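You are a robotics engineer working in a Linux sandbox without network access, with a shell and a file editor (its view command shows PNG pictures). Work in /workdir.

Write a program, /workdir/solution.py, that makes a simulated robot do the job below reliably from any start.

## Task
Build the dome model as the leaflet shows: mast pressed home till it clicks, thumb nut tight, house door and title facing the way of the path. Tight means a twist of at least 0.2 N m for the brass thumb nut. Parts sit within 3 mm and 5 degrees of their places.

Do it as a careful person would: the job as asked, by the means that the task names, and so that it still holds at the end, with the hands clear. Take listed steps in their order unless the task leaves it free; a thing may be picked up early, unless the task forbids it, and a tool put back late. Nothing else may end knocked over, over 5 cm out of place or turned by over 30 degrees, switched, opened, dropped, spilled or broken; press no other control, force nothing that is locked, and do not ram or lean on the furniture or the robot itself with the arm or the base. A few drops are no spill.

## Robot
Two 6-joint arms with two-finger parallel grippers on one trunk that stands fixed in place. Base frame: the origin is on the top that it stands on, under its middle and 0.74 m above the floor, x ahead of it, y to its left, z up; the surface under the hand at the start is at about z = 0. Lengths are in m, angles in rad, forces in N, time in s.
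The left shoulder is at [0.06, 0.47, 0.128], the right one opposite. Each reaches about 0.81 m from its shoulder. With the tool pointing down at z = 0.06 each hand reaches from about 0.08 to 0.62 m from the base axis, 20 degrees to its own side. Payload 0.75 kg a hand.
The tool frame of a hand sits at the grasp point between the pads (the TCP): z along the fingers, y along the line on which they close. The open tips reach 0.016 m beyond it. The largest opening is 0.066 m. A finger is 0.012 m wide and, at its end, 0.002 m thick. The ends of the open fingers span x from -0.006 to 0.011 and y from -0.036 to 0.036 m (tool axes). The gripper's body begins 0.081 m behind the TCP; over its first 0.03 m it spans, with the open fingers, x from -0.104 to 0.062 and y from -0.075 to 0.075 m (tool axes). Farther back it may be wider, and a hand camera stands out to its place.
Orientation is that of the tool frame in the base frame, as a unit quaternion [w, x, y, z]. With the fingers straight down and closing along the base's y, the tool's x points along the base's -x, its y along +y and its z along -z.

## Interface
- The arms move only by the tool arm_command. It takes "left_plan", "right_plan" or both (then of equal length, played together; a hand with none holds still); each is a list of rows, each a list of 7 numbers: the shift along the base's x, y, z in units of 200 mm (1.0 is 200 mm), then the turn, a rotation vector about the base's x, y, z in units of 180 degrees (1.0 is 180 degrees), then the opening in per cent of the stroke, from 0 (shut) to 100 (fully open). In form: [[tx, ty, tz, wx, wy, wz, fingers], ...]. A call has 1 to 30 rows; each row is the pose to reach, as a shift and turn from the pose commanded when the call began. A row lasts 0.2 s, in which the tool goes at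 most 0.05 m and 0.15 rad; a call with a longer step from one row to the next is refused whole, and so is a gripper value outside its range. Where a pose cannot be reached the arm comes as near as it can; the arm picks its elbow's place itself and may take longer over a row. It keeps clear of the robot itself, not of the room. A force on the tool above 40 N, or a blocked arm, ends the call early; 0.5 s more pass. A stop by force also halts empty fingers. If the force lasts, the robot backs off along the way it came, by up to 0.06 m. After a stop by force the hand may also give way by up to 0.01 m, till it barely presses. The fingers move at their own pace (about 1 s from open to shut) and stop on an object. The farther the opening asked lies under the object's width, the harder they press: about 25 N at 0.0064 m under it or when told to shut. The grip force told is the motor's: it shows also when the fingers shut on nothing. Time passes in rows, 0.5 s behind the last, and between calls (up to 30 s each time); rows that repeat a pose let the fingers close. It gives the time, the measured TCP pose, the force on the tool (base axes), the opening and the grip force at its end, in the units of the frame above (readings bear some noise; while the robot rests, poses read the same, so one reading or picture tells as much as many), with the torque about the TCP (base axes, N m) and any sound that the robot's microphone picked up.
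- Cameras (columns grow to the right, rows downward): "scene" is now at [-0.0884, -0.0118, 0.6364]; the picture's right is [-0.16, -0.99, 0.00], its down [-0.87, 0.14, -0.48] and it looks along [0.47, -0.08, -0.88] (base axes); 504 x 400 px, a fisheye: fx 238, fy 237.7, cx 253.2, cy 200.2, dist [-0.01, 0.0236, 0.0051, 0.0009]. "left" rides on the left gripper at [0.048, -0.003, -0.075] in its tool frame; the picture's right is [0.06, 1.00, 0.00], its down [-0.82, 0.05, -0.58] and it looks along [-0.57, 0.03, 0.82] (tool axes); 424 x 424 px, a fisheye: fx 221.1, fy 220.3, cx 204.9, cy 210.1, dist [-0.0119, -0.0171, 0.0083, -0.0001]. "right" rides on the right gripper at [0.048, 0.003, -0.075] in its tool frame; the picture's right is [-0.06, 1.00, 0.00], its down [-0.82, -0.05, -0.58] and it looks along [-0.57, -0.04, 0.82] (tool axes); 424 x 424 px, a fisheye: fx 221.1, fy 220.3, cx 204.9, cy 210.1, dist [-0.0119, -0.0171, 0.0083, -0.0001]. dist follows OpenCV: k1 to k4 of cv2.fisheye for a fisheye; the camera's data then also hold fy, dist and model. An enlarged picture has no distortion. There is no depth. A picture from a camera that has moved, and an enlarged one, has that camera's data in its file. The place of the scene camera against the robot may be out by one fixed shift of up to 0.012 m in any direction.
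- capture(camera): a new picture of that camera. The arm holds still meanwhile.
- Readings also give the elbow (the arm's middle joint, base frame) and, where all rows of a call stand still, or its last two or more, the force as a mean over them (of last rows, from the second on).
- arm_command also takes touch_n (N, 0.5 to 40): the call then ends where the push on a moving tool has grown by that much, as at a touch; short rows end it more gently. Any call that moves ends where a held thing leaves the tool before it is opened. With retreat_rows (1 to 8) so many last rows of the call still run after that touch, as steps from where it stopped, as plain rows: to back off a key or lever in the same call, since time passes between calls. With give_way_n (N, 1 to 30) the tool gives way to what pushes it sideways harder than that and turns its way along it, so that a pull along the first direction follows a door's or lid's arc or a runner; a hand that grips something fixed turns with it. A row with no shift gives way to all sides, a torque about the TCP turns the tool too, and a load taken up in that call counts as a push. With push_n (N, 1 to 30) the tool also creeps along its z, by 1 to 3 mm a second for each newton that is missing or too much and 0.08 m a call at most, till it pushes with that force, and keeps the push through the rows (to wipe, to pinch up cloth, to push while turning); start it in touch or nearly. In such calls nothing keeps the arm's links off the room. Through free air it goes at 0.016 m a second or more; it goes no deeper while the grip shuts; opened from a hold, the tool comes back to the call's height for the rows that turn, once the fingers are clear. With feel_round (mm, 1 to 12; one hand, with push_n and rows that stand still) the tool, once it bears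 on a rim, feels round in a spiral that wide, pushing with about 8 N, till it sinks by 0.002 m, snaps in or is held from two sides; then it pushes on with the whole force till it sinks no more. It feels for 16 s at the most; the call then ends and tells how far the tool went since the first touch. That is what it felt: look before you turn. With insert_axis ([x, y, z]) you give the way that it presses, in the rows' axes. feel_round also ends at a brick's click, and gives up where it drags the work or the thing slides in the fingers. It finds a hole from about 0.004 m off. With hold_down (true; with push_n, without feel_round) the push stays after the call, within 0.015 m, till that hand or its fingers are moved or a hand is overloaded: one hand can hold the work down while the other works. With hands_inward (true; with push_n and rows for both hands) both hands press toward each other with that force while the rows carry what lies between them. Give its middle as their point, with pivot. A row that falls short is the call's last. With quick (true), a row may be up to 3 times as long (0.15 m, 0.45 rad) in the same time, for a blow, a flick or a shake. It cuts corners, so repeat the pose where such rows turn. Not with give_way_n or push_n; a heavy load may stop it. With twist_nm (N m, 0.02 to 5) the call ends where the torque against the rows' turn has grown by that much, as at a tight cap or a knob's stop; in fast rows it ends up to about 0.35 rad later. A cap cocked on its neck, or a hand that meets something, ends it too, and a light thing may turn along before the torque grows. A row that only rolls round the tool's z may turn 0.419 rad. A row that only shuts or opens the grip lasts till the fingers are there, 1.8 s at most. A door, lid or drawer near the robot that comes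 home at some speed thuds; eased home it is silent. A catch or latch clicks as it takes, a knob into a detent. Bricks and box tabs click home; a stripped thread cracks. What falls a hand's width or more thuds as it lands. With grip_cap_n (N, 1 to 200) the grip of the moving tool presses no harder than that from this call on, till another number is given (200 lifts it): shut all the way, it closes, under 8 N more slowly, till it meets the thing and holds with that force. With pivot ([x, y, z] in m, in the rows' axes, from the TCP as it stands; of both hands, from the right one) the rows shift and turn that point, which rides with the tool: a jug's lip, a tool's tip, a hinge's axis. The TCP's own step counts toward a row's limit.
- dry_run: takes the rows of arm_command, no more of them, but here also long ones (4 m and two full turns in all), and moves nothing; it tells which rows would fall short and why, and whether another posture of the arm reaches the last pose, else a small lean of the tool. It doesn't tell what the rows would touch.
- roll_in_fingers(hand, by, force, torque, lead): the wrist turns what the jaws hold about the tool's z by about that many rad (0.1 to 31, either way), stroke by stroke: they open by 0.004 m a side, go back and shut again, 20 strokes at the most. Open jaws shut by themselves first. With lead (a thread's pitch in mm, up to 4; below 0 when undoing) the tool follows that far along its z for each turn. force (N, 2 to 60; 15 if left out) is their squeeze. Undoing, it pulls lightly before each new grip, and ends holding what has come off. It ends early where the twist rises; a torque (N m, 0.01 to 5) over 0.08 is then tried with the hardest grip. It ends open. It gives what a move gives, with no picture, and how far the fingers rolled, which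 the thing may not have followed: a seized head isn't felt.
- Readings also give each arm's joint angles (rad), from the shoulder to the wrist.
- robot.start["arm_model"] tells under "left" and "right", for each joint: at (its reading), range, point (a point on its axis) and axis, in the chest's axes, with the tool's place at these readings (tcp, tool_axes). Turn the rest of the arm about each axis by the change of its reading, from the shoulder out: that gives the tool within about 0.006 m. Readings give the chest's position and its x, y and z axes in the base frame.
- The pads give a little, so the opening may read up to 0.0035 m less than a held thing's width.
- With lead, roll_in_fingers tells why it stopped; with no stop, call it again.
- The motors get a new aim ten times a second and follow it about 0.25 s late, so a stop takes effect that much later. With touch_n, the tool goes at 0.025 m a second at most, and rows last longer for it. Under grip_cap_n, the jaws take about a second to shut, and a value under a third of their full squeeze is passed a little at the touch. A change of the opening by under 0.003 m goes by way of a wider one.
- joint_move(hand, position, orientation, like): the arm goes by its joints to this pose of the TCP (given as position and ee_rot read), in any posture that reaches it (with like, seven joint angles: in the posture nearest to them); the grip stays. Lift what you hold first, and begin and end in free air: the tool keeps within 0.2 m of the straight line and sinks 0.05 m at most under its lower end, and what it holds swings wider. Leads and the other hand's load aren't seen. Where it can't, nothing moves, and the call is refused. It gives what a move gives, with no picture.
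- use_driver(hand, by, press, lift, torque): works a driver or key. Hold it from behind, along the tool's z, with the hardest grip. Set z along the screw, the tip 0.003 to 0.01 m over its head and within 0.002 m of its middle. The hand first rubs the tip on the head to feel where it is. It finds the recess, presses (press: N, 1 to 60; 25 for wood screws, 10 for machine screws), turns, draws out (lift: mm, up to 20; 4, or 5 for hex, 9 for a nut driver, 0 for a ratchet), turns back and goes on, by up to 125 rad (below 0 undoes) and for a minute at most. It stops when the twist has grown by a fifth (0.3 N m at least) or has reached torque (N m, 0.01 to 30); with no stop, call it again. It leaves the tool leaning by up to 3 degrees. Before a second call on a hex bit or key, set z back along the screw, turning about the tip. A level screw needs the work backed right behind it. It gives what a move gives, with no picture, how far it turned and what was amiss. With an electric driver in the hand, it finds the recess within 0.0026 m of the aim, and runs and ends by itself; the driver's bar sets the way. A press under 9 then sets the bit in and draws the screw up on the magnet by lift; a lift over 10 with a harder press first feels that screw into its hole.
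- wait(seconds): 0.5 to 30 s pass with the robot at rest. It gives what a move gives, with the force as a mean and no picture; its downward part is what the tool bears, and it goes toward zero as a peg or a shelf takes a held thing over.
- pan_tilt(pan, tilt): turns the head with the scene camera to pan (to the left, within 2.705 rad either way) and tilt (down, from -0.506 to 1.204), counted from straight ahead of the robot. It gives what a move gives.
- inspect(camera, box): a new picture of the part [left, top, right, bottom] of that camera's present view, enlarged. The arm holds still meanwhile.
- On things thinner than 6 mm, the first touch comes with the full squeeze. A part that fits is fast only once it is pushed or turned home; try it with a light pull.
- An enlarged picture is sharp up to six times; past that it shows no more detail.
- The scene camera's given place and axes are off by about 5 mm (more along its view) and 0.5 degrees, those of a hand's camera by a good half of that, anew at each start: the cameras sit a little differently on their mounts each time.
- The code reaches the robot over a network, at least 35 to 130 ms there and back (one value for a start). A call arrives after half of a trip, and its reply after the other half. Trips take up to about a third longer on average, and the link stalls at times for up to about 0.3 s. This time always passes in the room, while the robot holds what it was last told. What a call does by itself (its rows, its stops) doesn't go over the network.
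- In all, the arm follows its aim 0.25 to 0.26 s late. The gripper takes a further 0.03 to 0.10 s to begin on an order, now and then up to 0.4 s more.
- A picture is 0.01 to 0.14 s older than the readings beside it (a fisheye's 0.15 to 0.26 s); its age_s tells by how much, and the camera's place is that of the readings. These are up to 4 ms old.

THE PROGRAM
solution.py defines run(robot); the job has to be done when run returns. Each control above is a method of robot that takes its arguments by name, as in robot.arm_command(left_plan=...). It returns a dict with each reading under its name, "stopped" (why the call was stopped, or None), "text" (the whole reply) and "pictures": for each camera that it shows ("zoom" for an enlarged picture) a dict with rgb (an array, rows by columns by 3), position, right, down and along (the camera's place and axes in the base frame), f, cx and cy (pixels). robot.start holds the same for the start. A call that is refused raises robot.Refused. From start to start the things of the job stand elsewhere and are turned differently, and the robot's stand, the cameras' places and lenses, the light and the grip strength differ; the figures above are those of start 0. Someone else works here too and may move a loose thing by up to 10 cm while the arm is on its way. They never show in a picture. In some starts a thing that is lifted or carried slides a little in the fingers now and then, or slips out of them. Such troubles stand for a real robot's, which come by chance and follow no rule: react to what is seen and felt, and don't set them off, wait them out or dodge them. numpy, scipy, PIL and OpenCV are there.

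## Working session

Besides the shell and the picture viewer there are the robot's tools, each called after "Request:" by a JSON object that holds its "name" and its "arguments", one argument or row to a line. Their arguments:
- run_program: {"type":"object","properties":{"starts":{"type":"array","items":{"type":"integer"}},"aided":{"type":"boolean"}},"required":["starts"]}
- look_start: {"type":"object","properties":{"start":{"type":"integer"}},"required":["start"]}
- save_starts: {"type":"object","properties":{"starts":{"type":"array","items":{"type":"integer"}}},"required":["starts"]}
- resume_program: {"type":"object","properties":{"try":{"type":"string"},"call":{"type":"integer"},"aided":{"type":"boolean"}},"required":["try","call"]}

Start 0 reads:
time: 0.0
left_position: [0.3697, 0.2526, 0.2161]
left_ee_rot: [-0.009, 0.002, 1.0, 0.006]
left_wrist_force: [0.1, -0.7, -0.5]
left_moment: [0.02, -0.04, -0.01]
left_finger_gap: 0.066
left_grip_force: 0.0
left_joint angles: [0.613, 0.077, 0.0, 1.515, 0.0, 1.571, 0.607]
left_elbow: [0.1279, 0.4229, 0.4231]
right_position: [0.2859, -0.0308, 0.2634]
right_ee_rot: [-0.005, -0.004, 1.0, -0.01]
right_wrist_force: [-1.3, -0.8, -1.0]
right_moment: [0.02, -0.01, -0.01]
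right_finger_gap: 0.066
right_grip_force: 0.0
right_joint angles: [1.096, 0.653, 0.0, 0.459, 0.0, 2.053, 1.087]
right_elbow: [0.1649, -0.2661, 0.33]
chest position: [-0.0001, 0.0002, 0.128]
chest axes: [[1.0, 0.0, 0.0], [0.0, 1.0, 0.0], [0.0, 0.0, 1.0]]
head pan, tilt: [-0.164, 1.072]
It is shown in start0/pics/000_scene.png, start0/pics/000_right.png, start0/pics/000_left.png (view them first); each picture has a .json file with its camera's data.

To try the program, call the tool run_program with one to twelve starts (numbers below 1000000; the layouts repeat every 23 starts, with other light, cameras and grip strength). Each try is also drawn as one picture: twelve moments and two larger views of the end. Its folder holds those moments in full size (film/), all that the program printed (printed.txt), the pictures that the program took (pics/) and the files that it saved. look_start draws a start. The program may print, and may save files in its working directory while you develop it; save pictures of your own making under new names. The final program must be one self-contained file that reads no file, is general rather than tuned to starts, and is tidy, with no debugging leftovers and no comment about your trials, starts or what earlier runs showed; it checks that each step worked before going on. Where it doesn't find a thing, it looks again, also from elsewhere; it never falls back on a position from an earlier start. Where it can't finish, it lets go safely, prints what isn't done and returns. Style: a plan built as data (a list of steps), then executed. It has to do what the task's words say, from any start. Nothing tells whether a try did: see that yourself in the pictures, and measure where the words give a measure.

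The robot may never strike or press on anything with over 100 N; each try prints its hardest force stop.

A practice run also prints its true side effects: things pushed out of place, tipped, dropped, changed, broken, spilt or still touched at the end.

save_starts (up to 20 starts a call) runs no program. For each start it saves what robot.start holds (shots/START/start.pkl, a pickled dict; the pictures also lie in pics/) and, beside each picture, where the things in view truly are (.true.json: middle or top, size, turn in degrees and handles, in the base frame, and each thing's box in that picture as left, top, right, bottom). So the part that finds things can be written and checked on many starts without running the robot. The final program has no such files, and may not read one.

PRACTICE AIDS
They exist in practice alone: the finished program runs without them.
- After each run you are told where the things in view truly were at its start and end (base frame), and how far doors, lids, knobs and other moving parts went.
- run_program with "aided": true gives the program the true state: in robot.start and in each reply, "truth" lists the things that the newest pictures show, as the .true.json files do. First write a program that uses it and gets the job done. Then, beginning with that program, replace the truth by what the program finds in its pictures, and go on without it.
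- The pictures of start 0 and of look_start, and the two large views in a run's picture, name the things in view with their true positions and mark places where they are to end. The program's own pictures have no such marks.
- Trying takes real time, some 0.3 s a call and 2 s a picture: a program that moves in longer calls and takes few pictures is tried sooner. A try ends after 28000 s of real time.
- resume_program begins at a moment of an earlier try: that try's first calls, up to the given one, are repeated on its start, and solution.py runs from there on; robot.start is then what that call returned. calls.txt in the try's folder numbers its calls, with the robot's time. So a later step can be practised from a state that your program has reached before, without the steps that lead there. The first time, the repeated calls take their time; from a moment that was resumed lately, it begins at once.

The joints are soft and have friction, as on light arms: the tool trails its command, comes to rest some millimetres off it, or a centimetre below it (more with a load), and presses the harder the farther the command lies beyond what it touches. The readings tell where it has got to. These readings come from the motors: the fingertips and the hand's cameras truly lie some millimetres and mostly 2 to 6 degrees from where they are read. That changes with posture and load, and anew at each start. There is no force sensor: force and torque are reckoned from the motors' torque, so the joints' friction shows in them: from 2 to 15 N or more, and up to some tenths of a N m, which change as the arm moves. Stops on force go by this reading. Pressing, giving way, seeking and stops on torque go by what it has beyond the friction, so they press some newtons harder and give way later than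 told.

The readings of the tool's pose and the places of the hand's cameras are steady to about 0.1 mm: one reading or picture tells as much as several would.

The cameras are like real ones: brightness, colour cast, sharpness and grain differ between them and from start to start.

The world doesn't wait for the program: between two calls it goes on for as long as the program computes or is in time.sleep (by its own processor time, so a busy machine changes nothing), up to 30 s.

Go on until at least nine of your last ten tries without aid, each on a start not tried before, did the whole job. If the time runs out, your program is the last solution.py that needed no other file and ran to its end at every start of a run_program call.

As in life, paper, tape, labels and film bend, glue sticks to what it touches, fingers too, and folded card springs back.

```bash
cd /workdir; ls -laR . | head -50; cat start0/pics/*.json; nproc; free -g; python3 -V; pip list 2>/dev/null
```

```text
.:
total 16
drwxr-xr-x  4 agent agent 4096 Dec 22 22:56 .
drwxr-xr-x 22 root  root  4096 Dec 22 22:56 ..
drwxr-xr-x  2 agent agent 4096 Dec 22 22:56 pics
drwxr-xr-x  3 agent agent 4096 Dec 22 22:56 start0

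./pics:
total 8
drwxr-xr-x 2 agent agent 4096 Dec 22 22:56 .
drwxr-xr-x 4 agent agent 4096 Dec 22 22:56 ..

./start0:
total 12
drwxr-xr-x 3 agent agent 4096 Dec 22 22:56 .
drwxr-xr-x 4 agent agent 4096 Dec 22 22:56 ..
drwxr-xr-x 2 agent agent 4096 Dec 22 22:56 pics

./start0/pics:
total 852
drwxr-xr-x 2 agent agent   4096 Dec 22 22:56 .
drwxr-xr-x 3 agent agent   4096 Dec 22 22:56 ..
-rw-r--r-- 1 agent agent    276 Jan  1  1970 000_left.json
-rw-r--r-- 1 agent agent 278447 Jan  1  1970 000_left.png
-rw-r--r-- 1 agent agent    278 Jan  1  1970 000_right.json
-rw-r--r-- 1 agent agent 287835 Jan  1  1970 000_right.png
-rw-r--r-- 1 agent agent    273 Jan  1  1970 000_scene.json
-rw-r--r-- 1 agent agent 280106 Jan  1  1970 000_scene.png
{"position": [0.3235, 0.2484, 0.2928], "right": [-0.0544, 0.9985, 0.0119], "down": [0.8265, 0.0383, 0.5617], "along": [0.5604, 0.0404, -0.8273], "f": 221.1, "cx": 204.9, "cy": 210.1, "fy": 220.3, "dist": [-0.0119, -0.0171, 0.0083, -0.0001], "model": "fisheye", "age_s": 0.214}{"position": [0.2384, -0.0256, 0.339], "right": [0.0522, 0.9984, -0.0216], "down": [0.8227, -0.0308, 0.5677], "along": [0.5661, -0.0474, -0.8229], "f": 221.1, "cx": 204.9, "cy": 210.1, "fy": 220.3, "dist": [-0.0119, -0.0171, 0.0083, -0.0001], "model": "fisheye", "age_s": 0.212}{"position": [-0.0884, -0.0118, 0.6364], "right": [-0.1634, -0.9866, 0.0], "down": [-0.8659, 0.1434, -0.4792], "along": [0.4727, -0.0783, -0.8777], "f": 238.0, "cx": 253.2, "cy": 200.2, "fy": 237.7, "dist": [-0.01, 0.0236, 0.0051, 0.0009], "model": "fisheye", "age_s": 0.2}2
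               total        used        free      shared  buff/cache   available
Mem:               3           0           3           0           0           3
Swap:              0           0           0
Python 3.13.15
```

View /workdir/start0/pics/000_scene.png

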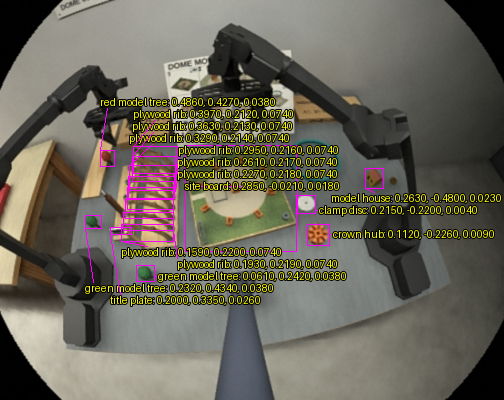

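View /workdir/start0/pics/000_right.png

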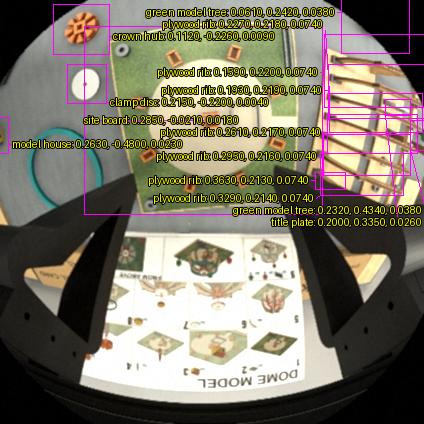

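View /workdir/start0/pics/000_left.png

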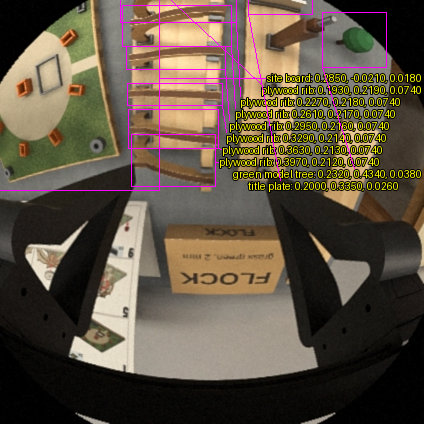

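Request:
{"name": "save_starts", "arguments": {
  "starts": [0,1,2,3,4,5,6,7,8,9,10,11,12,13,14,15,16,17,18,19]
}}

```text
shots/0: start.pkl, pics/000_scene.true.json, pics/000_right.true.json, pics/000_left.true.json
shots/1: start.pkl, pics/000_scene.true.json, pics/000_right.true.json, pics/000_left.true.json
shots/2: start.pkl, pics/000_scene.true.json, pics/000_right.true.json, pics/000_left.true.json
shots/3: start.pkl, pics/000_scene.true.json, pics/000_right.true.json, pics/000_left.true.json
shots/4: start.pkl, pics/000_scene.true.json, pics/000_right.true.json, pics/000_left.true.json
shots/5: start.pkl, pics/000_scene.true.json, pics/000_right.true.json, pics/000_left.true.json
shots/6: start.pkl, pics/000_scene.true.json, pics/000_right.true.json, pics/000_left.true.json
shots/7: start.pkl, pics/000_scene.true.json, pics/000_right.true.json, pics/000_left.true.json
shots/8: start.pkl, pics/000_scene.true.json, pics/000_right.true.json, pics/000_left.true.json
shots/9: start.pkl, pics/000_scene.true.json, pics/000_right.true.json, pics/000_left.true.json
shots/10: start.pkl, pics/000_scene.true.json, pics/000_right.true.json, pics/000_left.true.json
shots/11: start.pkl, pics/000_scene.true.json, pics/000_right.true.json, pics/000_left.true.json
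shots/12: start.pkl, pics/000_scene.true.json, pics/000_right.true.json, pics/000_left.true.json
shots/13: start.pkl, pics/000_scene.true.json, pics/000_right.true.json, pics/000_left.true.json
shots/14: start.pkl, pics/000_scene.true.json, pics/000_right.true.json, pics/000_left.true.json
shots/15: start.pkl, pics/000_scene.true.json, pics/000_right.true.json, pics/000_left.true.json
shots/16: start.pkl, pics/000_scene.true.json, pics/000_right.true.json, pics/000_left.true.json
shots/17: start.pkl, pics/000_scene.true.json, pics/000_right.true.json, pics/000_left.true.json
shots/18: start.pkl, pics/000_scene.true.json, pics/000_right.true.json, pics/000_left.true.json
shots/19: start.pkl, pics/000_scene.true.json, pics/000_right.true.json, pics/000_left.true.json
```

Request:
{"name": "save_starts", "arguments": {
  "starts": [20,21,22]
}}

```text
shots/20: start.pkl, pics/000_scene.true.json, pics/000_right.true.json, pics/000_left.true.json
shots/21: start.pkl, pics/000_scene.true.json, pics/000_right.true.json, pics/000_left.true.json
shots/22: start.pkl, pics/000_scene.true.json, pics/000_right.true.json, pics/000_left.true.json
```

Request:
{"name": "look_start", "arguments": {
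  "start": 1
}}

```text
time: 0.0
left_position: [0.3747, 0.1842, 0.2158]
left_ee_rot: [-0.008, 0.003, 1.0, 0.007]
left_wrist_force: [-0.2, 0.6, 0.8]
left_moment: [-0.01, 0.0, -0.04]
left_finger_gap: 0.0659
left_grip_force: 0.0
left_joint angles: [0.737, 0.241, 0.0, 1.295, 0.002, 1.627, 0.731]
left_elbow: [0.156, 0.3831, 0.4049]
right_position: [0.3301, -0.1209, 0.2152]
right_ee_rot: [-0.007, -0.004, 1.0, -0.009]
right_wrist_force: [-0.6, 0.4, 0.5]
right_moment: [0.0, -0.02, -0.03]
right_finger_gap: 0.0659
right_grip_force: 0.1
right_joint angles: [0.911, 0.304, 0.0, 1.206, 0.002, 1.655, 0.904]
right_elbow: [0.15, -0.3539, 0.3968]
chest position: [0.0001, 0.0001, 0.1282]
chest axes: [[1.0, 0.0, 0.0], [0.0, 1.0, 0.0], [0.0, 0.0, 1.0]]
head pan, tilt: [0.286, 1.082]
pictures: runs/003_start1/pics/000_scene.png, runs/003_start1/pics/000_right.png, runs/003_start1/pics/000_left.png
```

View /workdir/runs/003_start1/pics/000_scene.png

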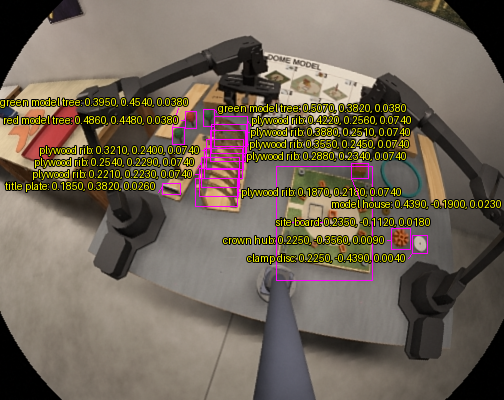

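```bash
cd /workdir; cat > solution.py <<'EOF'
import numpy as np
def run(robot):
    print([m for m in dir(robot) if not m.startswith('_')])
    r = robot.inspect(camera="right", box=[80,225,320,400]); print(r['text']); print({k:v for k,v in r['pictures']['zoom'].items() if k!='rgb'}, r['pictures']['zoom']['rgb'].shape)
    r = robot.inspect(camera="right", box=[100,20,320,220])
    r = robot.inspect(camera="right", box=[40,0,130,110])
    r = robot.inspect(camera="left", box=[120,0,300,190])
    r = robot.inspect(camera="left", box=[240,0,400,130])
    r = robot.inspect(camera="scene", box=[80,130,200,290])
    r = robot.inspect(camera="scene", box=[180,140,300,260])
    r = robot.inspect(camera="scene", box=[290,140,410,260])
    r = robot.capture(camera="scene"); print(r['text'])
    # arms out of the way
    n=8
    r = robot.arm_command(right_plan=[[0,-1.2*(i+1)/n,0,0,0,0,100] for i in range(n)], left_plan=[[0,0.8*(i+1)/n,0.3*(i+1)/n,0,0,0,100] for i in range(n)])
    print(r['text']); print(r.keys(), r['pictures'].keys())
    r = robot.capture(camera="scene")
    r = robot.inspect(camera="scene", box=[160,40,300,145])
    r = robot.inspect(camera="scene", box=[160,45,230,100])
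    r = robot.inspect(camera="scene", box=[225,45,300,100])
    r = robot.inspect(camera="scene", box=[160,90,230,145])
    r = robot.inspect(camera="scene", box=[225,90,300,145])
    r = robot.inspect(camera="scene", box=[180,140,300,260])
    r = robot.inspect(camera="scene", box=[80,130,200,290])
EOF
```

```text
(no output)
```

Request:
{"name": "run_program", "arguments": {
  "starts": [0],
  "aided": true
}}

```text
start 0: the program ran to its end; ended at 4 s after 18 calls; force stops 0; side effects: none; picture: runs/004_start0/film.png
truly, at the start (base frame, m): site board middle [0.285, -0.021, 0.018], turned -173.0 degrees; plywood rib middle [0.159, 0.22, 0.074], turned -92.0 degrees; plywood rib middle [0.193, 0.219, 0.074], turned -92.0 degrees; plywood rib middle [0.227, 0.218, 0.074], turned -92.0 degrees; plywood rib middle [0.261, 0.217, 0.074], turned -92.0 degrees; plywood rib middle [0.295, 0.216, 0.074], turned -92.0 degrees; plywood rib middle [0.329, 0.214, 0.074], turned -92.0 degrees; plywood rib middle [0.363, 0.213, 0.074], turned -92.0 degrees; plywood rib middle [0.397, 0.212, 0.074], turned -92.0 degrees; green model tree middle [0.232, 0.434, 0.038], turned 17.0 degrees; green model tree middle [0.061, 0.242, 0.038], turned 51.0 degrees; red model tree middle [0.486, 0.427, 0.038], turned 133.0 degrees; title plate middle [0.2, 0.335, 0.026], turned -90.0 degrees; model house middle [0.263, -0.48, 0.023], turned -171.0 degrees; crown hub middle [0.112, -0.226, 0.009], turned 94.0 degrees; clamp disc middle [0.215, -0.22, 0.004], turned -76.0 degrees
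truly, at the end (base frame, m): site board middle [0.285, -0.021, 0.018], turned -173.0 degrees; plywood rib middle [0.159, 0.22, 0.074], turned -92.0 degrees; plywood rib middle [0.193, 0.219, 0.074], turned -92.0 degrees; plywood rib middle [0.227, 0.218, 0.074], turned -92.0 degrees; plywood rib middle [0.261, 0.217, 0.074], turned -92.0 degrees; plywood rib middle [0.295, 0.216, 0.074], turned -92.0 degrees; plywood rib middle [0.329, 0.214, 0.074], turned -92.0 degrees; plywood rib middle [0.363, 0.213, 0.074], turned -92.0 degrees; plywood rib middle [0.397, 0.212, 0.074], turned -92.0 degrees; green model tree middle [0.232, 0.434, 0.038], turned 17.0 degrees; green model tree middle [0.061, 0.242, 0.038], turned 51.0 degrees; red model tree middle [0.486, 0.427, 0.038], turned 133.0 degrees; title plate middle [0.2, 0.335, 0.026], turned -90.0 degrees; model house middle [0.263, -0.48, 0.023], turned -171.0 degrees; crown hub middle [0.112, -0.226, 0.009], turned 94.0 degrees; clamp disc middle [0.215, -0.22, 0.004], turned -76.0 degrees
['Refused', 'start']
1.05 times; it has an f, cx and cy of its own
{'position': array([ 0.2384, -0.0256,  0.339 ]), 'right': array([ 0.0522,  0.9984, -0.0216]), 'down': array([ 0.8227, -0.0308,  0.5677]), 'along': array([ 0.5661, -0.0474, -0.8229]), 'f': 232.1, 'cx': 224.2, 'cy': 32.8, 'age_s': 0.202} (424, 424, 3)
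taken
time: 3.0
left_position: [0.3705, 0.41, 0.2715]
left_ee_rot: [-0.018, 0.001, 1.0, 0.004]
left_wrist_force: [0.4, -0.2, -2.7]
left_moment: [-0.03, -0.05, 0.06]
left_finger_gap: 0.066
left_grip_force: 0.1
left_joint angles: [0.19, -0.11, 0.0, 1.553, 0.0, 1.737, 0.188]
left_elbow: [0.0861, 0.465, 0.433]
right_position: [0.2865, -0.2704, 0.2688]
right_ee_rot: [-0.006, -0.004, 1.0, -0.006]
right_wrist_force: [3.4, 3.1, 2.6]
right_moment: [-0.07, 0.08, -0.04]
right_finger_gap: 0.066
right_grip_force: 0.1
right_joint angles: [0.723, -0.171, 0.0, 1.627, -0.002, 1.703, 0.716]
right_elbow: [0.0659, -0.4649, 0.4341]
left joints allow a turn about the tool's z of: [3.142, -2.793]
right joints allow a turn about the tool's z of: [2.269, -3.665]
chest position: [-0.0001, 0.0002, 0.128]
chest axes: [[1.0, 0.0, 0.0], [0.0, 1.0, 0.0], [0.0, 0.0, 1.0]]
head pan, tilt: [-0.164, 1.072]
dict_keys(['stopped', 'text', 'time', 'left_position', 'left_ee_rot', 'left_wrist_force', 'left_moment', 'left_finger_gap', 'left_grip_force', 'left_joint angles', 'left_elbow', 'right_position', 'right_ee_rot', 'right_wrist_force', 'right_moment', 'right_finger_gap', 'right_grip_force', 'right_joint angles', 'right_elbow', "left joints allow a turn about the tool's z of", "right joints allow a turn about the tool's z of", 'chest position', 'chest axes', 'head pan, tilt', 'truth', 'pictures']) dict_keys([])
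```

```bash
cd /workdir; ls -R runs/004_start0; cat runs/004_start0/calls.txt; python3 -c "
from PIL import Image
import glob
for f in sorted(glob.glob('runs/004_start0/pics/*.png')): print(f, Image.open(f).size)"
```

```text
runs/004_start0:
calls.txt
film
film.png
pics
printed.txt
solution.py

runs/004_start0/film:
00_0s.png
01_0s.png
02_1s.png
03_1s.png
04_1s.png
05_1s.png
06_3s.png
07_3s.png
08_3s.png
09_3s.png
10_4s.png
11_4s.png

runs/004_start0/pics:
000_left.json
000_left.png
000_right.json
000_right.png
000_scene.json
000_scene.png
001_zoom.json
001_zoom.png
002_zoom.json
002_zoom.png
003_zoom.json
003_zoom.png
004_zoom.json
004_zoom.png
005_zoom.json
005_zoom.png
006_zoom.json
006_zoom.png
007_zoom.json
007_zoom.png
008_zoom.json
008_zoom.png
009_scene.json
009_scene.png
011_scene.json
011_scene.png
012_zoom.json
012_zoom.png
013_zoom.json
013_zoom.png
014_zoom.json
014_zoom.png
015_zoom.json
015_zoom.png
016_zoom.json
016_zoom.png
017_zoom.json
017_zoom.png
018_zoom.json
018_zoom.png
1 0.1 s inspect
2 0.2 s inspect
3 0.2 s inspect
4 0.3 s inspect
5 0.4 s inspect
6 0.5 s inspect
7 0.6 s inspect
8 0.7 s inspect
9 0.8 s capture
10 3.0 s arm_command
11 3.0 s capture
12 3.1 s inspect
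13 3.2 s inspect
14 3.3 s inspect
15 3.4 s inspect
16 3.5 s inspect
17 3.6 s inspect
18 3.6 s inspect
runs/004_start0/pics/000_left.png (424, 424)
runs/004_start0/pics/000_right.png (424, 424)
runs/004_start0/pics/000_scene.png (504, 400)
runs/004_start0/pics/001_zoom.png (424, 424)
runs/004_start0/pics/002_zoom.png (424, 424)
runs/004_start0/pics/003_zoom.png (424, 424)
runs/004_start0/pics/004_zoom.png (424, 424)
runs/004_start0/pics/005_zoom.png (424, 424)
runs/004_start0/pics/006_zoom.png (504, 504)
runs/004_start0/pics/007_zoom.png (504, 504)
runs/004_start0/pics/008_zoom.png (504, 504)
runs/004_start0/pics/009_scene.png (504, 400)
runs/004_start0/pics/011_scene.png (504, 400)
runs/004_start0/pics/012_zoom.png (504, 504)
runs/004_start0/pics/013_zoom.png (504, 504)
runs/004_start0/pics/014_zoom.png (504, 504)
runs/004_start0/pics/015_zoom.png (504, 504)
runs/004_start0/pics/016_zoom.png (504, 504)
runs/004_start0/pics/017_zoom.png (504, 504)
runs/004_start0/pics/018_zoom.png (504, 504)
```

View /workdir/runs/004_start0/film.png

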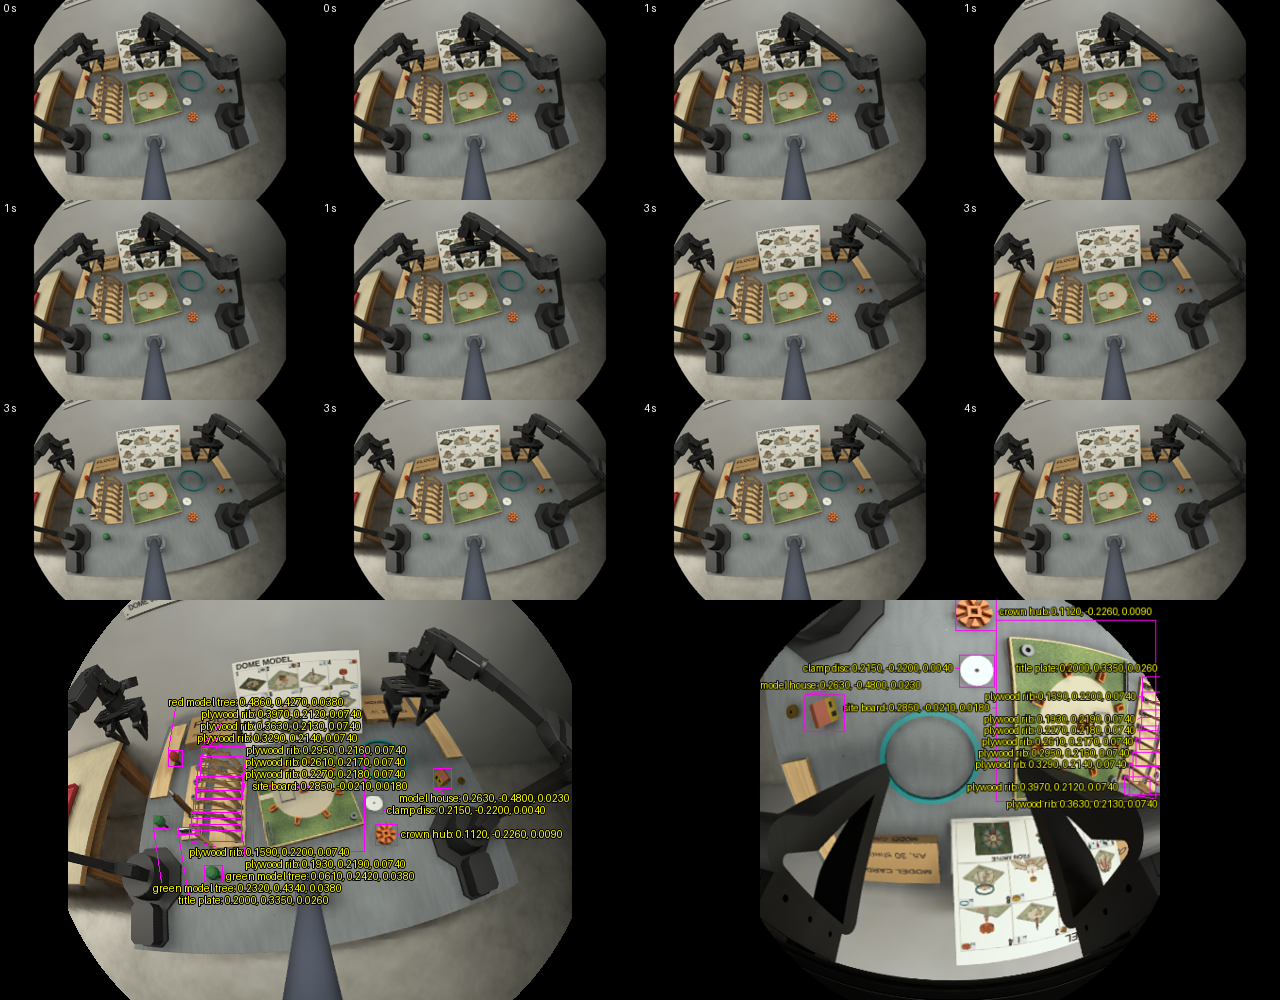

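```bash
cd /workdir; mkdir -p dev v; cat > dev/mont.py <<'EOF'
import sys,glob
from PIL import Image, ImageDraw
def mont(files,out,cols=3,size=None,label=True):
    ims=[Image.open(f).convert('RGB') if isinstance(f,str) else Image.fromarray(f) for f in files]
    if size: ims=[i.resize((size,int(size*i.height/i.width)),Image.LANCZOS) for i in ims]
    w=max(i.width for i in ims);h=max(i.height for i in ims)
    cols=min(cols,len(ims))
    rows=(len(ims)+cols-1)//cols
    M=Image.new('RGB',(w*cols,h*rows))
    for k,i in enumerate(ims):
        M.paste(i,((k%cols)*w,(k//cols)*h))
        if label and isinstance(files[k],str): ImageDraw.Draw(M).text(((k%cols)*w+3,(k//cols)*h+2),'/'.join(files[k].split('/')[-3::2]),fill=(255,255,0))
    M.save(out)
if __name__=='__main__':
    out=sys.argv[1];cols=int(sys.argv[2]);size=int(sys.argv[3]) or None
    mont(sys.argv[4:],out,cols,size)
EOF
P=runs/004_start0/pics; python3 dev/mont.py v/a.png 2 700 $P/01[3-6]_zoom.png; python3 dev/mont.py v/b.png 3 504 $P/00[2-5]_zoom.png $P/008_zoom.png $P/018_zoom.png
```

```text
(no output)
```

View /workdir/v/a.png

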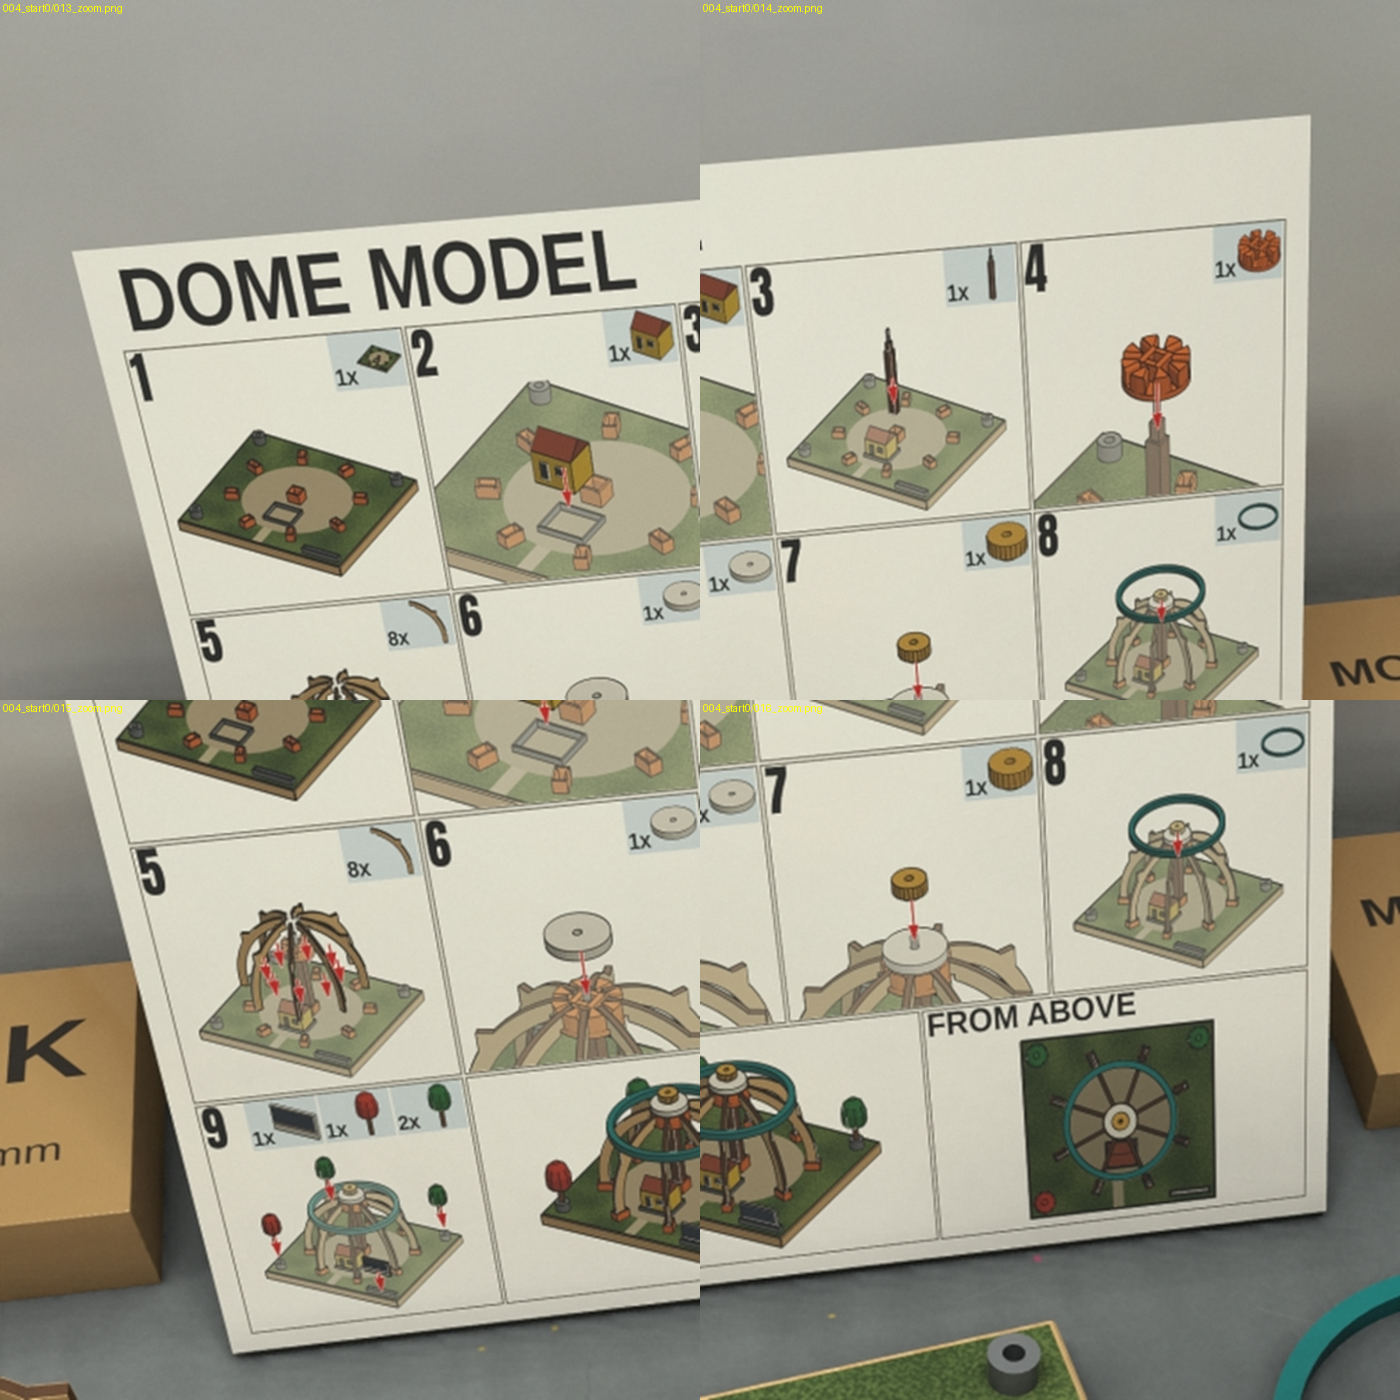

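View /workdir/v/b.png

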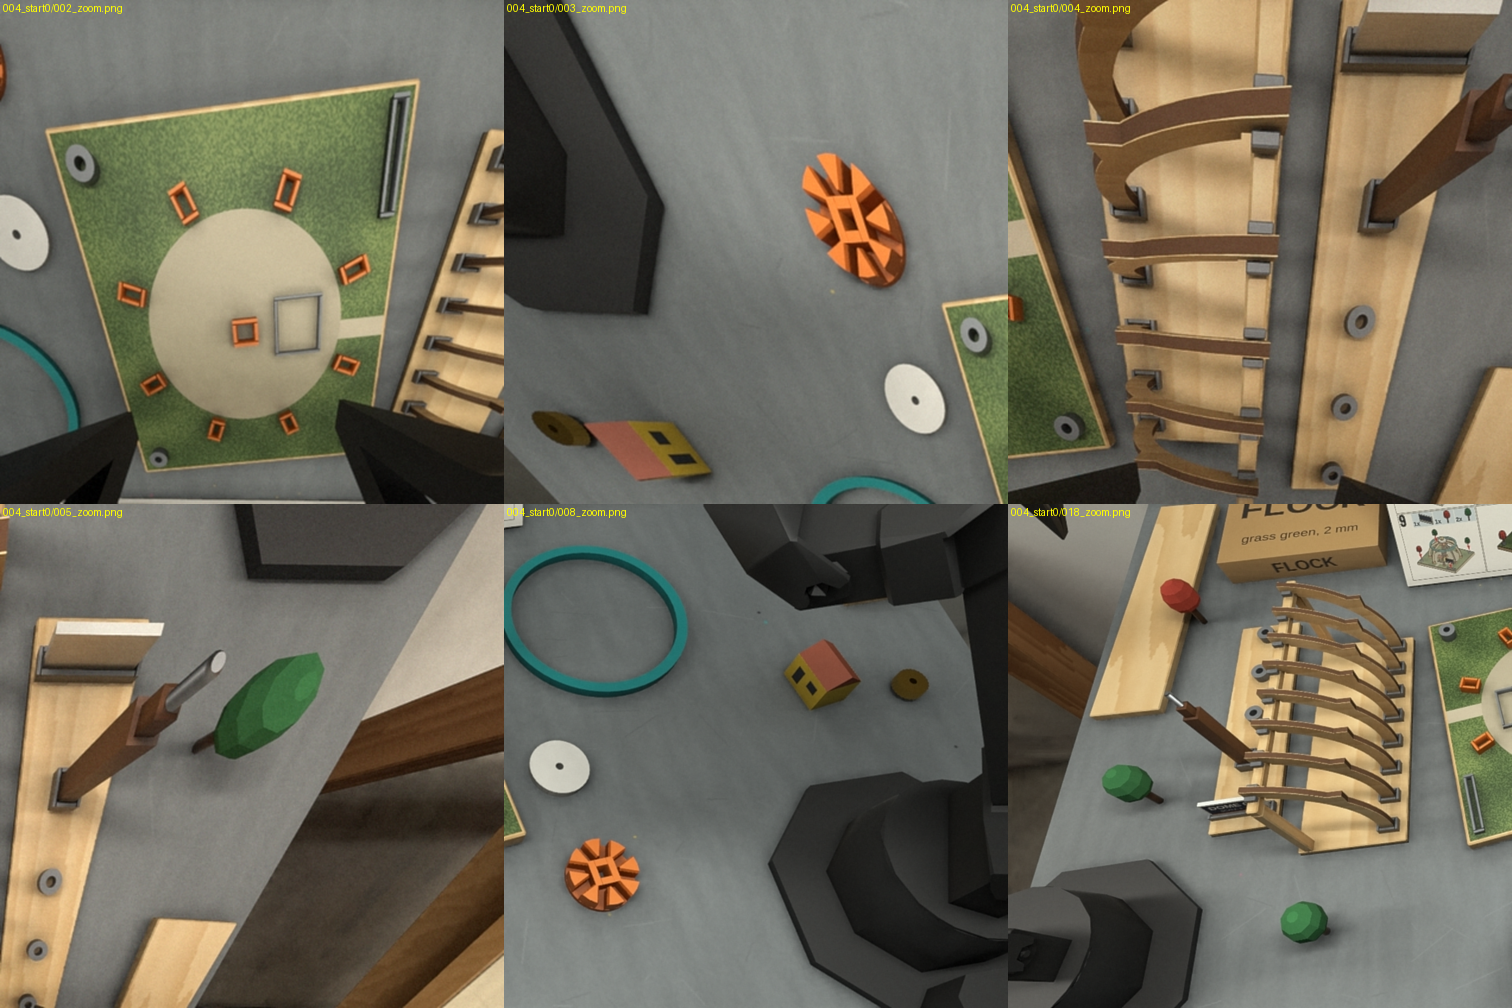

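```bash
cd /workdir; python3 - <<'EOF'
import json,pickle,numpy as np,sys
sys.path.insert(0,'dev')
from mont import mont
ims=[]
for s in range(23):
    d=pickle.load(open(f'shots/{s}/start.pkl','rb'))
    ims.append(d['pictures']['scene']['rgb'])
    T={}
    for c in ('scene','left','right'):
        for t in json.load(open(f'shots/{s}/pics/000_{c}.true.json'))['things']:
            T[(t['name'],tuple(t['centre']))]=t
    ribs=[t for t in T.values() if t['name']=='plywood rib']
    out=f"{s}: "
    for t in T.values():
        if t['name']!='plywood rib': out+=f"{t['name'].replace('model ','')[:8]} {t['centre'][0]:.2f},{t['centre'][1]:.2f}@{t['yaw']:.0f}; "
    rc=np.array([r['centre'] for r in ribs]); o=np.argsort(rc[:,0])
    out+=f"ribs {len(ribs)} {rc[o[0],:2]}..{rc[o[-1],:2]}@{ribs[0]['yaw']}"
    print(out)
    if s==0: 
        names=set()
    for t in T.values():
        k=(t['name'],tuple(t['size']),tuple(t['foot_top_z']))
        if k not in names: names.add(k); print('    NEW',k)
mont(ims[:12],'v/a.png',4); mont(ims[12:],'v/b.png',4)
EOF
```

```text
0: site boa 0.28,-0.02@-173; green tr 0.23,0.43@17; green tr 0.06,0.24@51; red tree 0.49,0.43@133; title pl 0.20,0.34@-90; house 0.26,-0.48@-171; crown hu 0.11,-0.23@94; clamp di 0.21,-0.22@-76; ribs 8 [0.159 0.22 ]..[0.397 0.212]@-92.0
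    NEW ('site board', (0.3, 0.27, 0.036), (0.0, 0.036))
    NEW ('plywood rib', (0.096, 0.006, 0.131), (0.009, 0.14))
    NEW ('green model tree', (0.035, 0.035, 0.076), (0.0, 0.076))
    NEW ('red model tree', (0.035, 0.035, 0.076), (0.0, 0.076))
    NEW ('title plate', (0.06, 0.004, 0.034), (0.009, 0.043))
    NEW ('model house', (0.044, 0.036, 0.046), (0.0, 0.046))
    NEW ('crown hub', (0.056, 0.056, 0.018), (0.0, 0.019))
    NEW ('clamp disc', (0.052, 0.052, 0.008), (0.0, 0.008))
1: site boa 0.23,-0.11@-177; green tr 0.51,0.38@-148; green tr 0.40,0.45@-3; red tree 0.49,0.45@53; title pl 0.18,0.38@-94; house 0.44,-0.19@98; crown hu 0.23,-0.36@162; clamp di 0.23,-0.44@10; ribs 8 [0.187 0.218]..[0.422 0.256]@-81.0
2: site boa 0.28,-0.04@176; green tr 0.08,0.08@-6; green tr 0.27,0.43@-101; red tree 0.51,0.20@-9; title pl 0.20,0.33@-86; house 0.12,-0.29@-64; crown hu 0.20,-0.25@-89; clamp di 0.25,-0.54@143; ribs 8 [0.201 0.206]..[0.439 0.206]@-90.0
3: site boa 0.23,0.01@-95; green tr 0.41,0.45@-179; green tr 0.55,0.35@-110; red tree 0.36,0.36@179; title pl 0.24,0.37@-89; house 0.23,-0.40@-167; crown hu 0.23,-0.49@-17; clamp di 0.08,-0.20@158; ribs 8 [0.249 0.257]..[0.487 0.251]@-91.0
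    NEW ('red model tree', (0.035, 0.035, 0.076), (0.009, 0.085))
4: site boa 0.33,0.06@9; green tr 0.52,0.45@-168; green tr 0.53,0.29@-110; red tree 0.34,0.55@68; title pl 0.21,0.42@-89; house 0.18,-0.26@173; crown hu 0.22,-0.45@-85; clamp di 0.10,-0.15@-61; ribs 8 [0.178 0.311]..[0.416 0.306]@-91.0
5: site boa 0.32,0.02@-1; green tr 0.55,0.33@-159; green tr 0.15,0.28@-154; red tree 0.41,0.45@147; title pl 0.25,0.39@-90; house 0.10,-0.14@-67; crown hu 0.16,-0.31@18; clamp di 0.27,-0.17@179; ribs 8 [0.249 0.251]..[0.486 0.274]@-85.0
6: site boa 0.35,0.02@-84; green tr 0.16,0.38@-63; green tr 0.25,0.47@177; red tree 0.33,0.52@25; title pl 0.26,0.38@-89; house 0.18,-0.35@-139; crown hu 0.11,-0.23@-28; clamp di 0.24,-0.23@-46; ribs 8 [0.179 0.272]..[0.417 0.259]@-93.0
7: site boa 0.27,0.00@-90; green tr 0.04,0.08@60; green tr 0.31,0.49@105; red tree 0.56,0.41@129; title pl 0.24,0.38@-87; house 0.48,-0.02@7; crown hu 0.24,-0.53@-64; clamp di 0.23,-0.26@151; ribs 8 [0.233 0.263]..[0.47  0.244]@-95.0
8: site boa 0.23,0.06@-96; green tr 0.32,0.30@90; green tr 0.39,0.52@67; red tree 0.36,0.46@110; title pl 0.20,0.43@-90; house 0.44,0.03@118; crown hu 0.13,-0.17@-165; clamp di 0.14,-0.26@-34; ribs 8 [0.188 0.297]..[0.426 0.307]@-87.0
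    NEW ('green model tree', (0.035, 0.035, 0.076), (0.006, 0.088))
9: site boa 0.27,0.01@-178; green tr 0.20,0.41@67; green tr 0.22,0.49@-57; red tree 0.48,0.46@101; title pl 0.25,0.39@-90; house 0.12,-0.21@92; crown hu 0.21,-0.21@108; clamp di 0.29,-0.26@-174; ribs 8 [0.24  0.255]..[0.477 0.275]@-85.0
    NEW ('green model tree', (0.035, 0.035, 0.076), (-0.003, 0.038))
10: site boa 0.25,0.03@169; green tr 0.41,0.47@92; green tr 0.17,0.38@93; red tree 0.50,0.37@-64; title pl 0.29,0.38@-86; house 0.08,-0.25@-19; crown hu 0.23,-0.20@141; clamp di 0.20,-0.36@-24; ribs 8 [0.262 0.265]..[0.5  0.26]@-91.0
11: site boa 0.32,-0.08@176; green tr 0.21,0.34@44; green tr 0.30,0.42@85; red tree 0.53,0.40@46; title pl 0.30,0.32@-89; house 0.30,-0.34@-92; crown hu 0.34,-0.53@45; clamp di 0.26,-0.42@-107; ribs 8 [0.245 0.163]..[0.479 0.205]@-80.0
12: site boa 0.31,-0.05@-98; green tr 0.18,0.40@-12; green tr 0.47,0.41@170; red tree 0.40,0.37@-80; title pl 0.25,0.34@-90; house 0.31,-0.28@101; crown hu 0.24,-0.28@93; clamp di 0.17,-0.38@-159; ribs 8 [0.277 0.225]..[0.515 0.208]@-94.0
13: site boa 0.30,-0.06@-90; green tr 0.16,0.15@95; green tr 0.15,0.31@119; red tree 0.49,0.41@-18; title pl 0.26,0.34@-91; house 0.20,-0.48@-31; crown hu 0.14,-0.27@114; clamp di 0.28,-0.42@-167; ribs 8 [0.275 0.221]..[0.512 0.199]@-95.0
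14: site boa 0.26,0.01@-169; green tr 0.32,0.46@107; green tr 0.39,0.39@-38; red tree 0.56,0.44@70; title pl 0.19,0.36@-88; house 0.25,-0.43@70; crown hu 0.10,-0.20@-180; clamp di 0.21,-0.27@123; ribs 8 [0.277 0.256]..[0.515 0.252]@-91.0
    NEW ('green model tree', (0.035, 0.035, 0.076), (0.009, 0.085))
15: site boa 0.24,0.01@-93; green tr 0.44,0.37@49; green tr 0.45,0.04@54; red tree 0.24,0.52@-70; title pl 0.27,0.39@-86; house 0.34,-0.42@37; crown hu 0.24,-0.36@-8; clamp di 0.21,-0.23@7; ribs 8 [0.177 0.259]..[0.414 0.251]@-92.0
16: site boa 0.33,0.01@-87; green tr 0.20,0.19@-162; red tree 0.30,0.49@129; title pl 0.27,0.37@-90; house 0.11,-0.34@103; crown hu 0.36,-0.44@-105; clamp di 0.25,-0.21@126; teal hoo 0.41,-0.26@-83; ribs 8 [0.235 0.26 ]..[0.473 0.247]@-93.0
    NEW ('green model tree', (0.035, 0.035, 0.076), (-0.002, 0.036))
    NEW ('teal hoop', (0.18, 0.18, 0.01), (0.0, 0.01))
17: site boa 0.26,0.02@-3; green tr 0.34,0.48@94; green tr 0.56,0.31@-44; red tree 0.46,0.16@-113; title pl 0.24,0.43@-89; house 0.35,-0.35@-158; crown hu 0.48,-0.13@85; clamp di 0.11,-0.26@-48; ribs 8 [0.227 0.273]..[0.465 0.272]@-90.0
18: site boa 0.30,-0.00@-90; green tr 0.54,0.30@-74; green tr 0.44,0.46@92; red tree 0.54,0.44@-4; title pl 0.24,0.39@-90; house 0.21,-0.37@-174; crown hu 0.49,-0.07@180; clamp di 0.12,-0.23@-140; ribs 8 [0.208 0.276]..[0.442 0.233]@-100.0
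19: site boa 0.35,0.04@-180; green tr 0.32,0.50@111; green tr 0.52,0.46@156; red tree 0.47,0.36@143; title pl 0.27,0.38@-87; house 0.27,-0.15@177; crown hu 0.16,-0.27@-70; clamp di 0.23,-0.41@-149; ribs 8 [0.254 0.257]..[0.492 0.256]@-90.0
20: site boa 0.34,-0.05@-88; green tr 0.38,0.42@-5; green tr 0.17,0.23@-9; red tree 0.21,0.35@22; title pl 0.30,0.33@-95; house 0.24,-0.27@-56; crown hu 0.24,-0.51@157; clamp di 0.33,-0.57@-120; ribs 8 [0.239 0.195]..[0.476 0.2  ]@-89.0
21: site boa 0.22,-0.03@-90; green tr 0.23,0.42@52; green tr 0.07,0.22@145; red tree 0.50,0.33@177; title pl 0.20,0.34@-90; house 0.02,-0.18@-23; crown hu 0.25,-0.47@-1; clamp di 0.04,-0.30@-9; ribs 8 [0.201 0.206]..[0.439 0.207]@-90.0
22: site boa 0.24,-0.04@-93; green tr 0.43,0.25@60; green tr 0.40,0.53@123; red tree 0.25,0.43@60; title pl 0.15,0.34@-90; house 0.03,-0.12@-60; crown hu 0.21,-0.55@-26; clamp di 0.09,-0.26@-168; ribs 8 [0.112 0.219]..[0.35  0.221]@-89.0
    NEW ('green model tree', (0.035, 0.035, 0.076), (0.012, 0.047))
```

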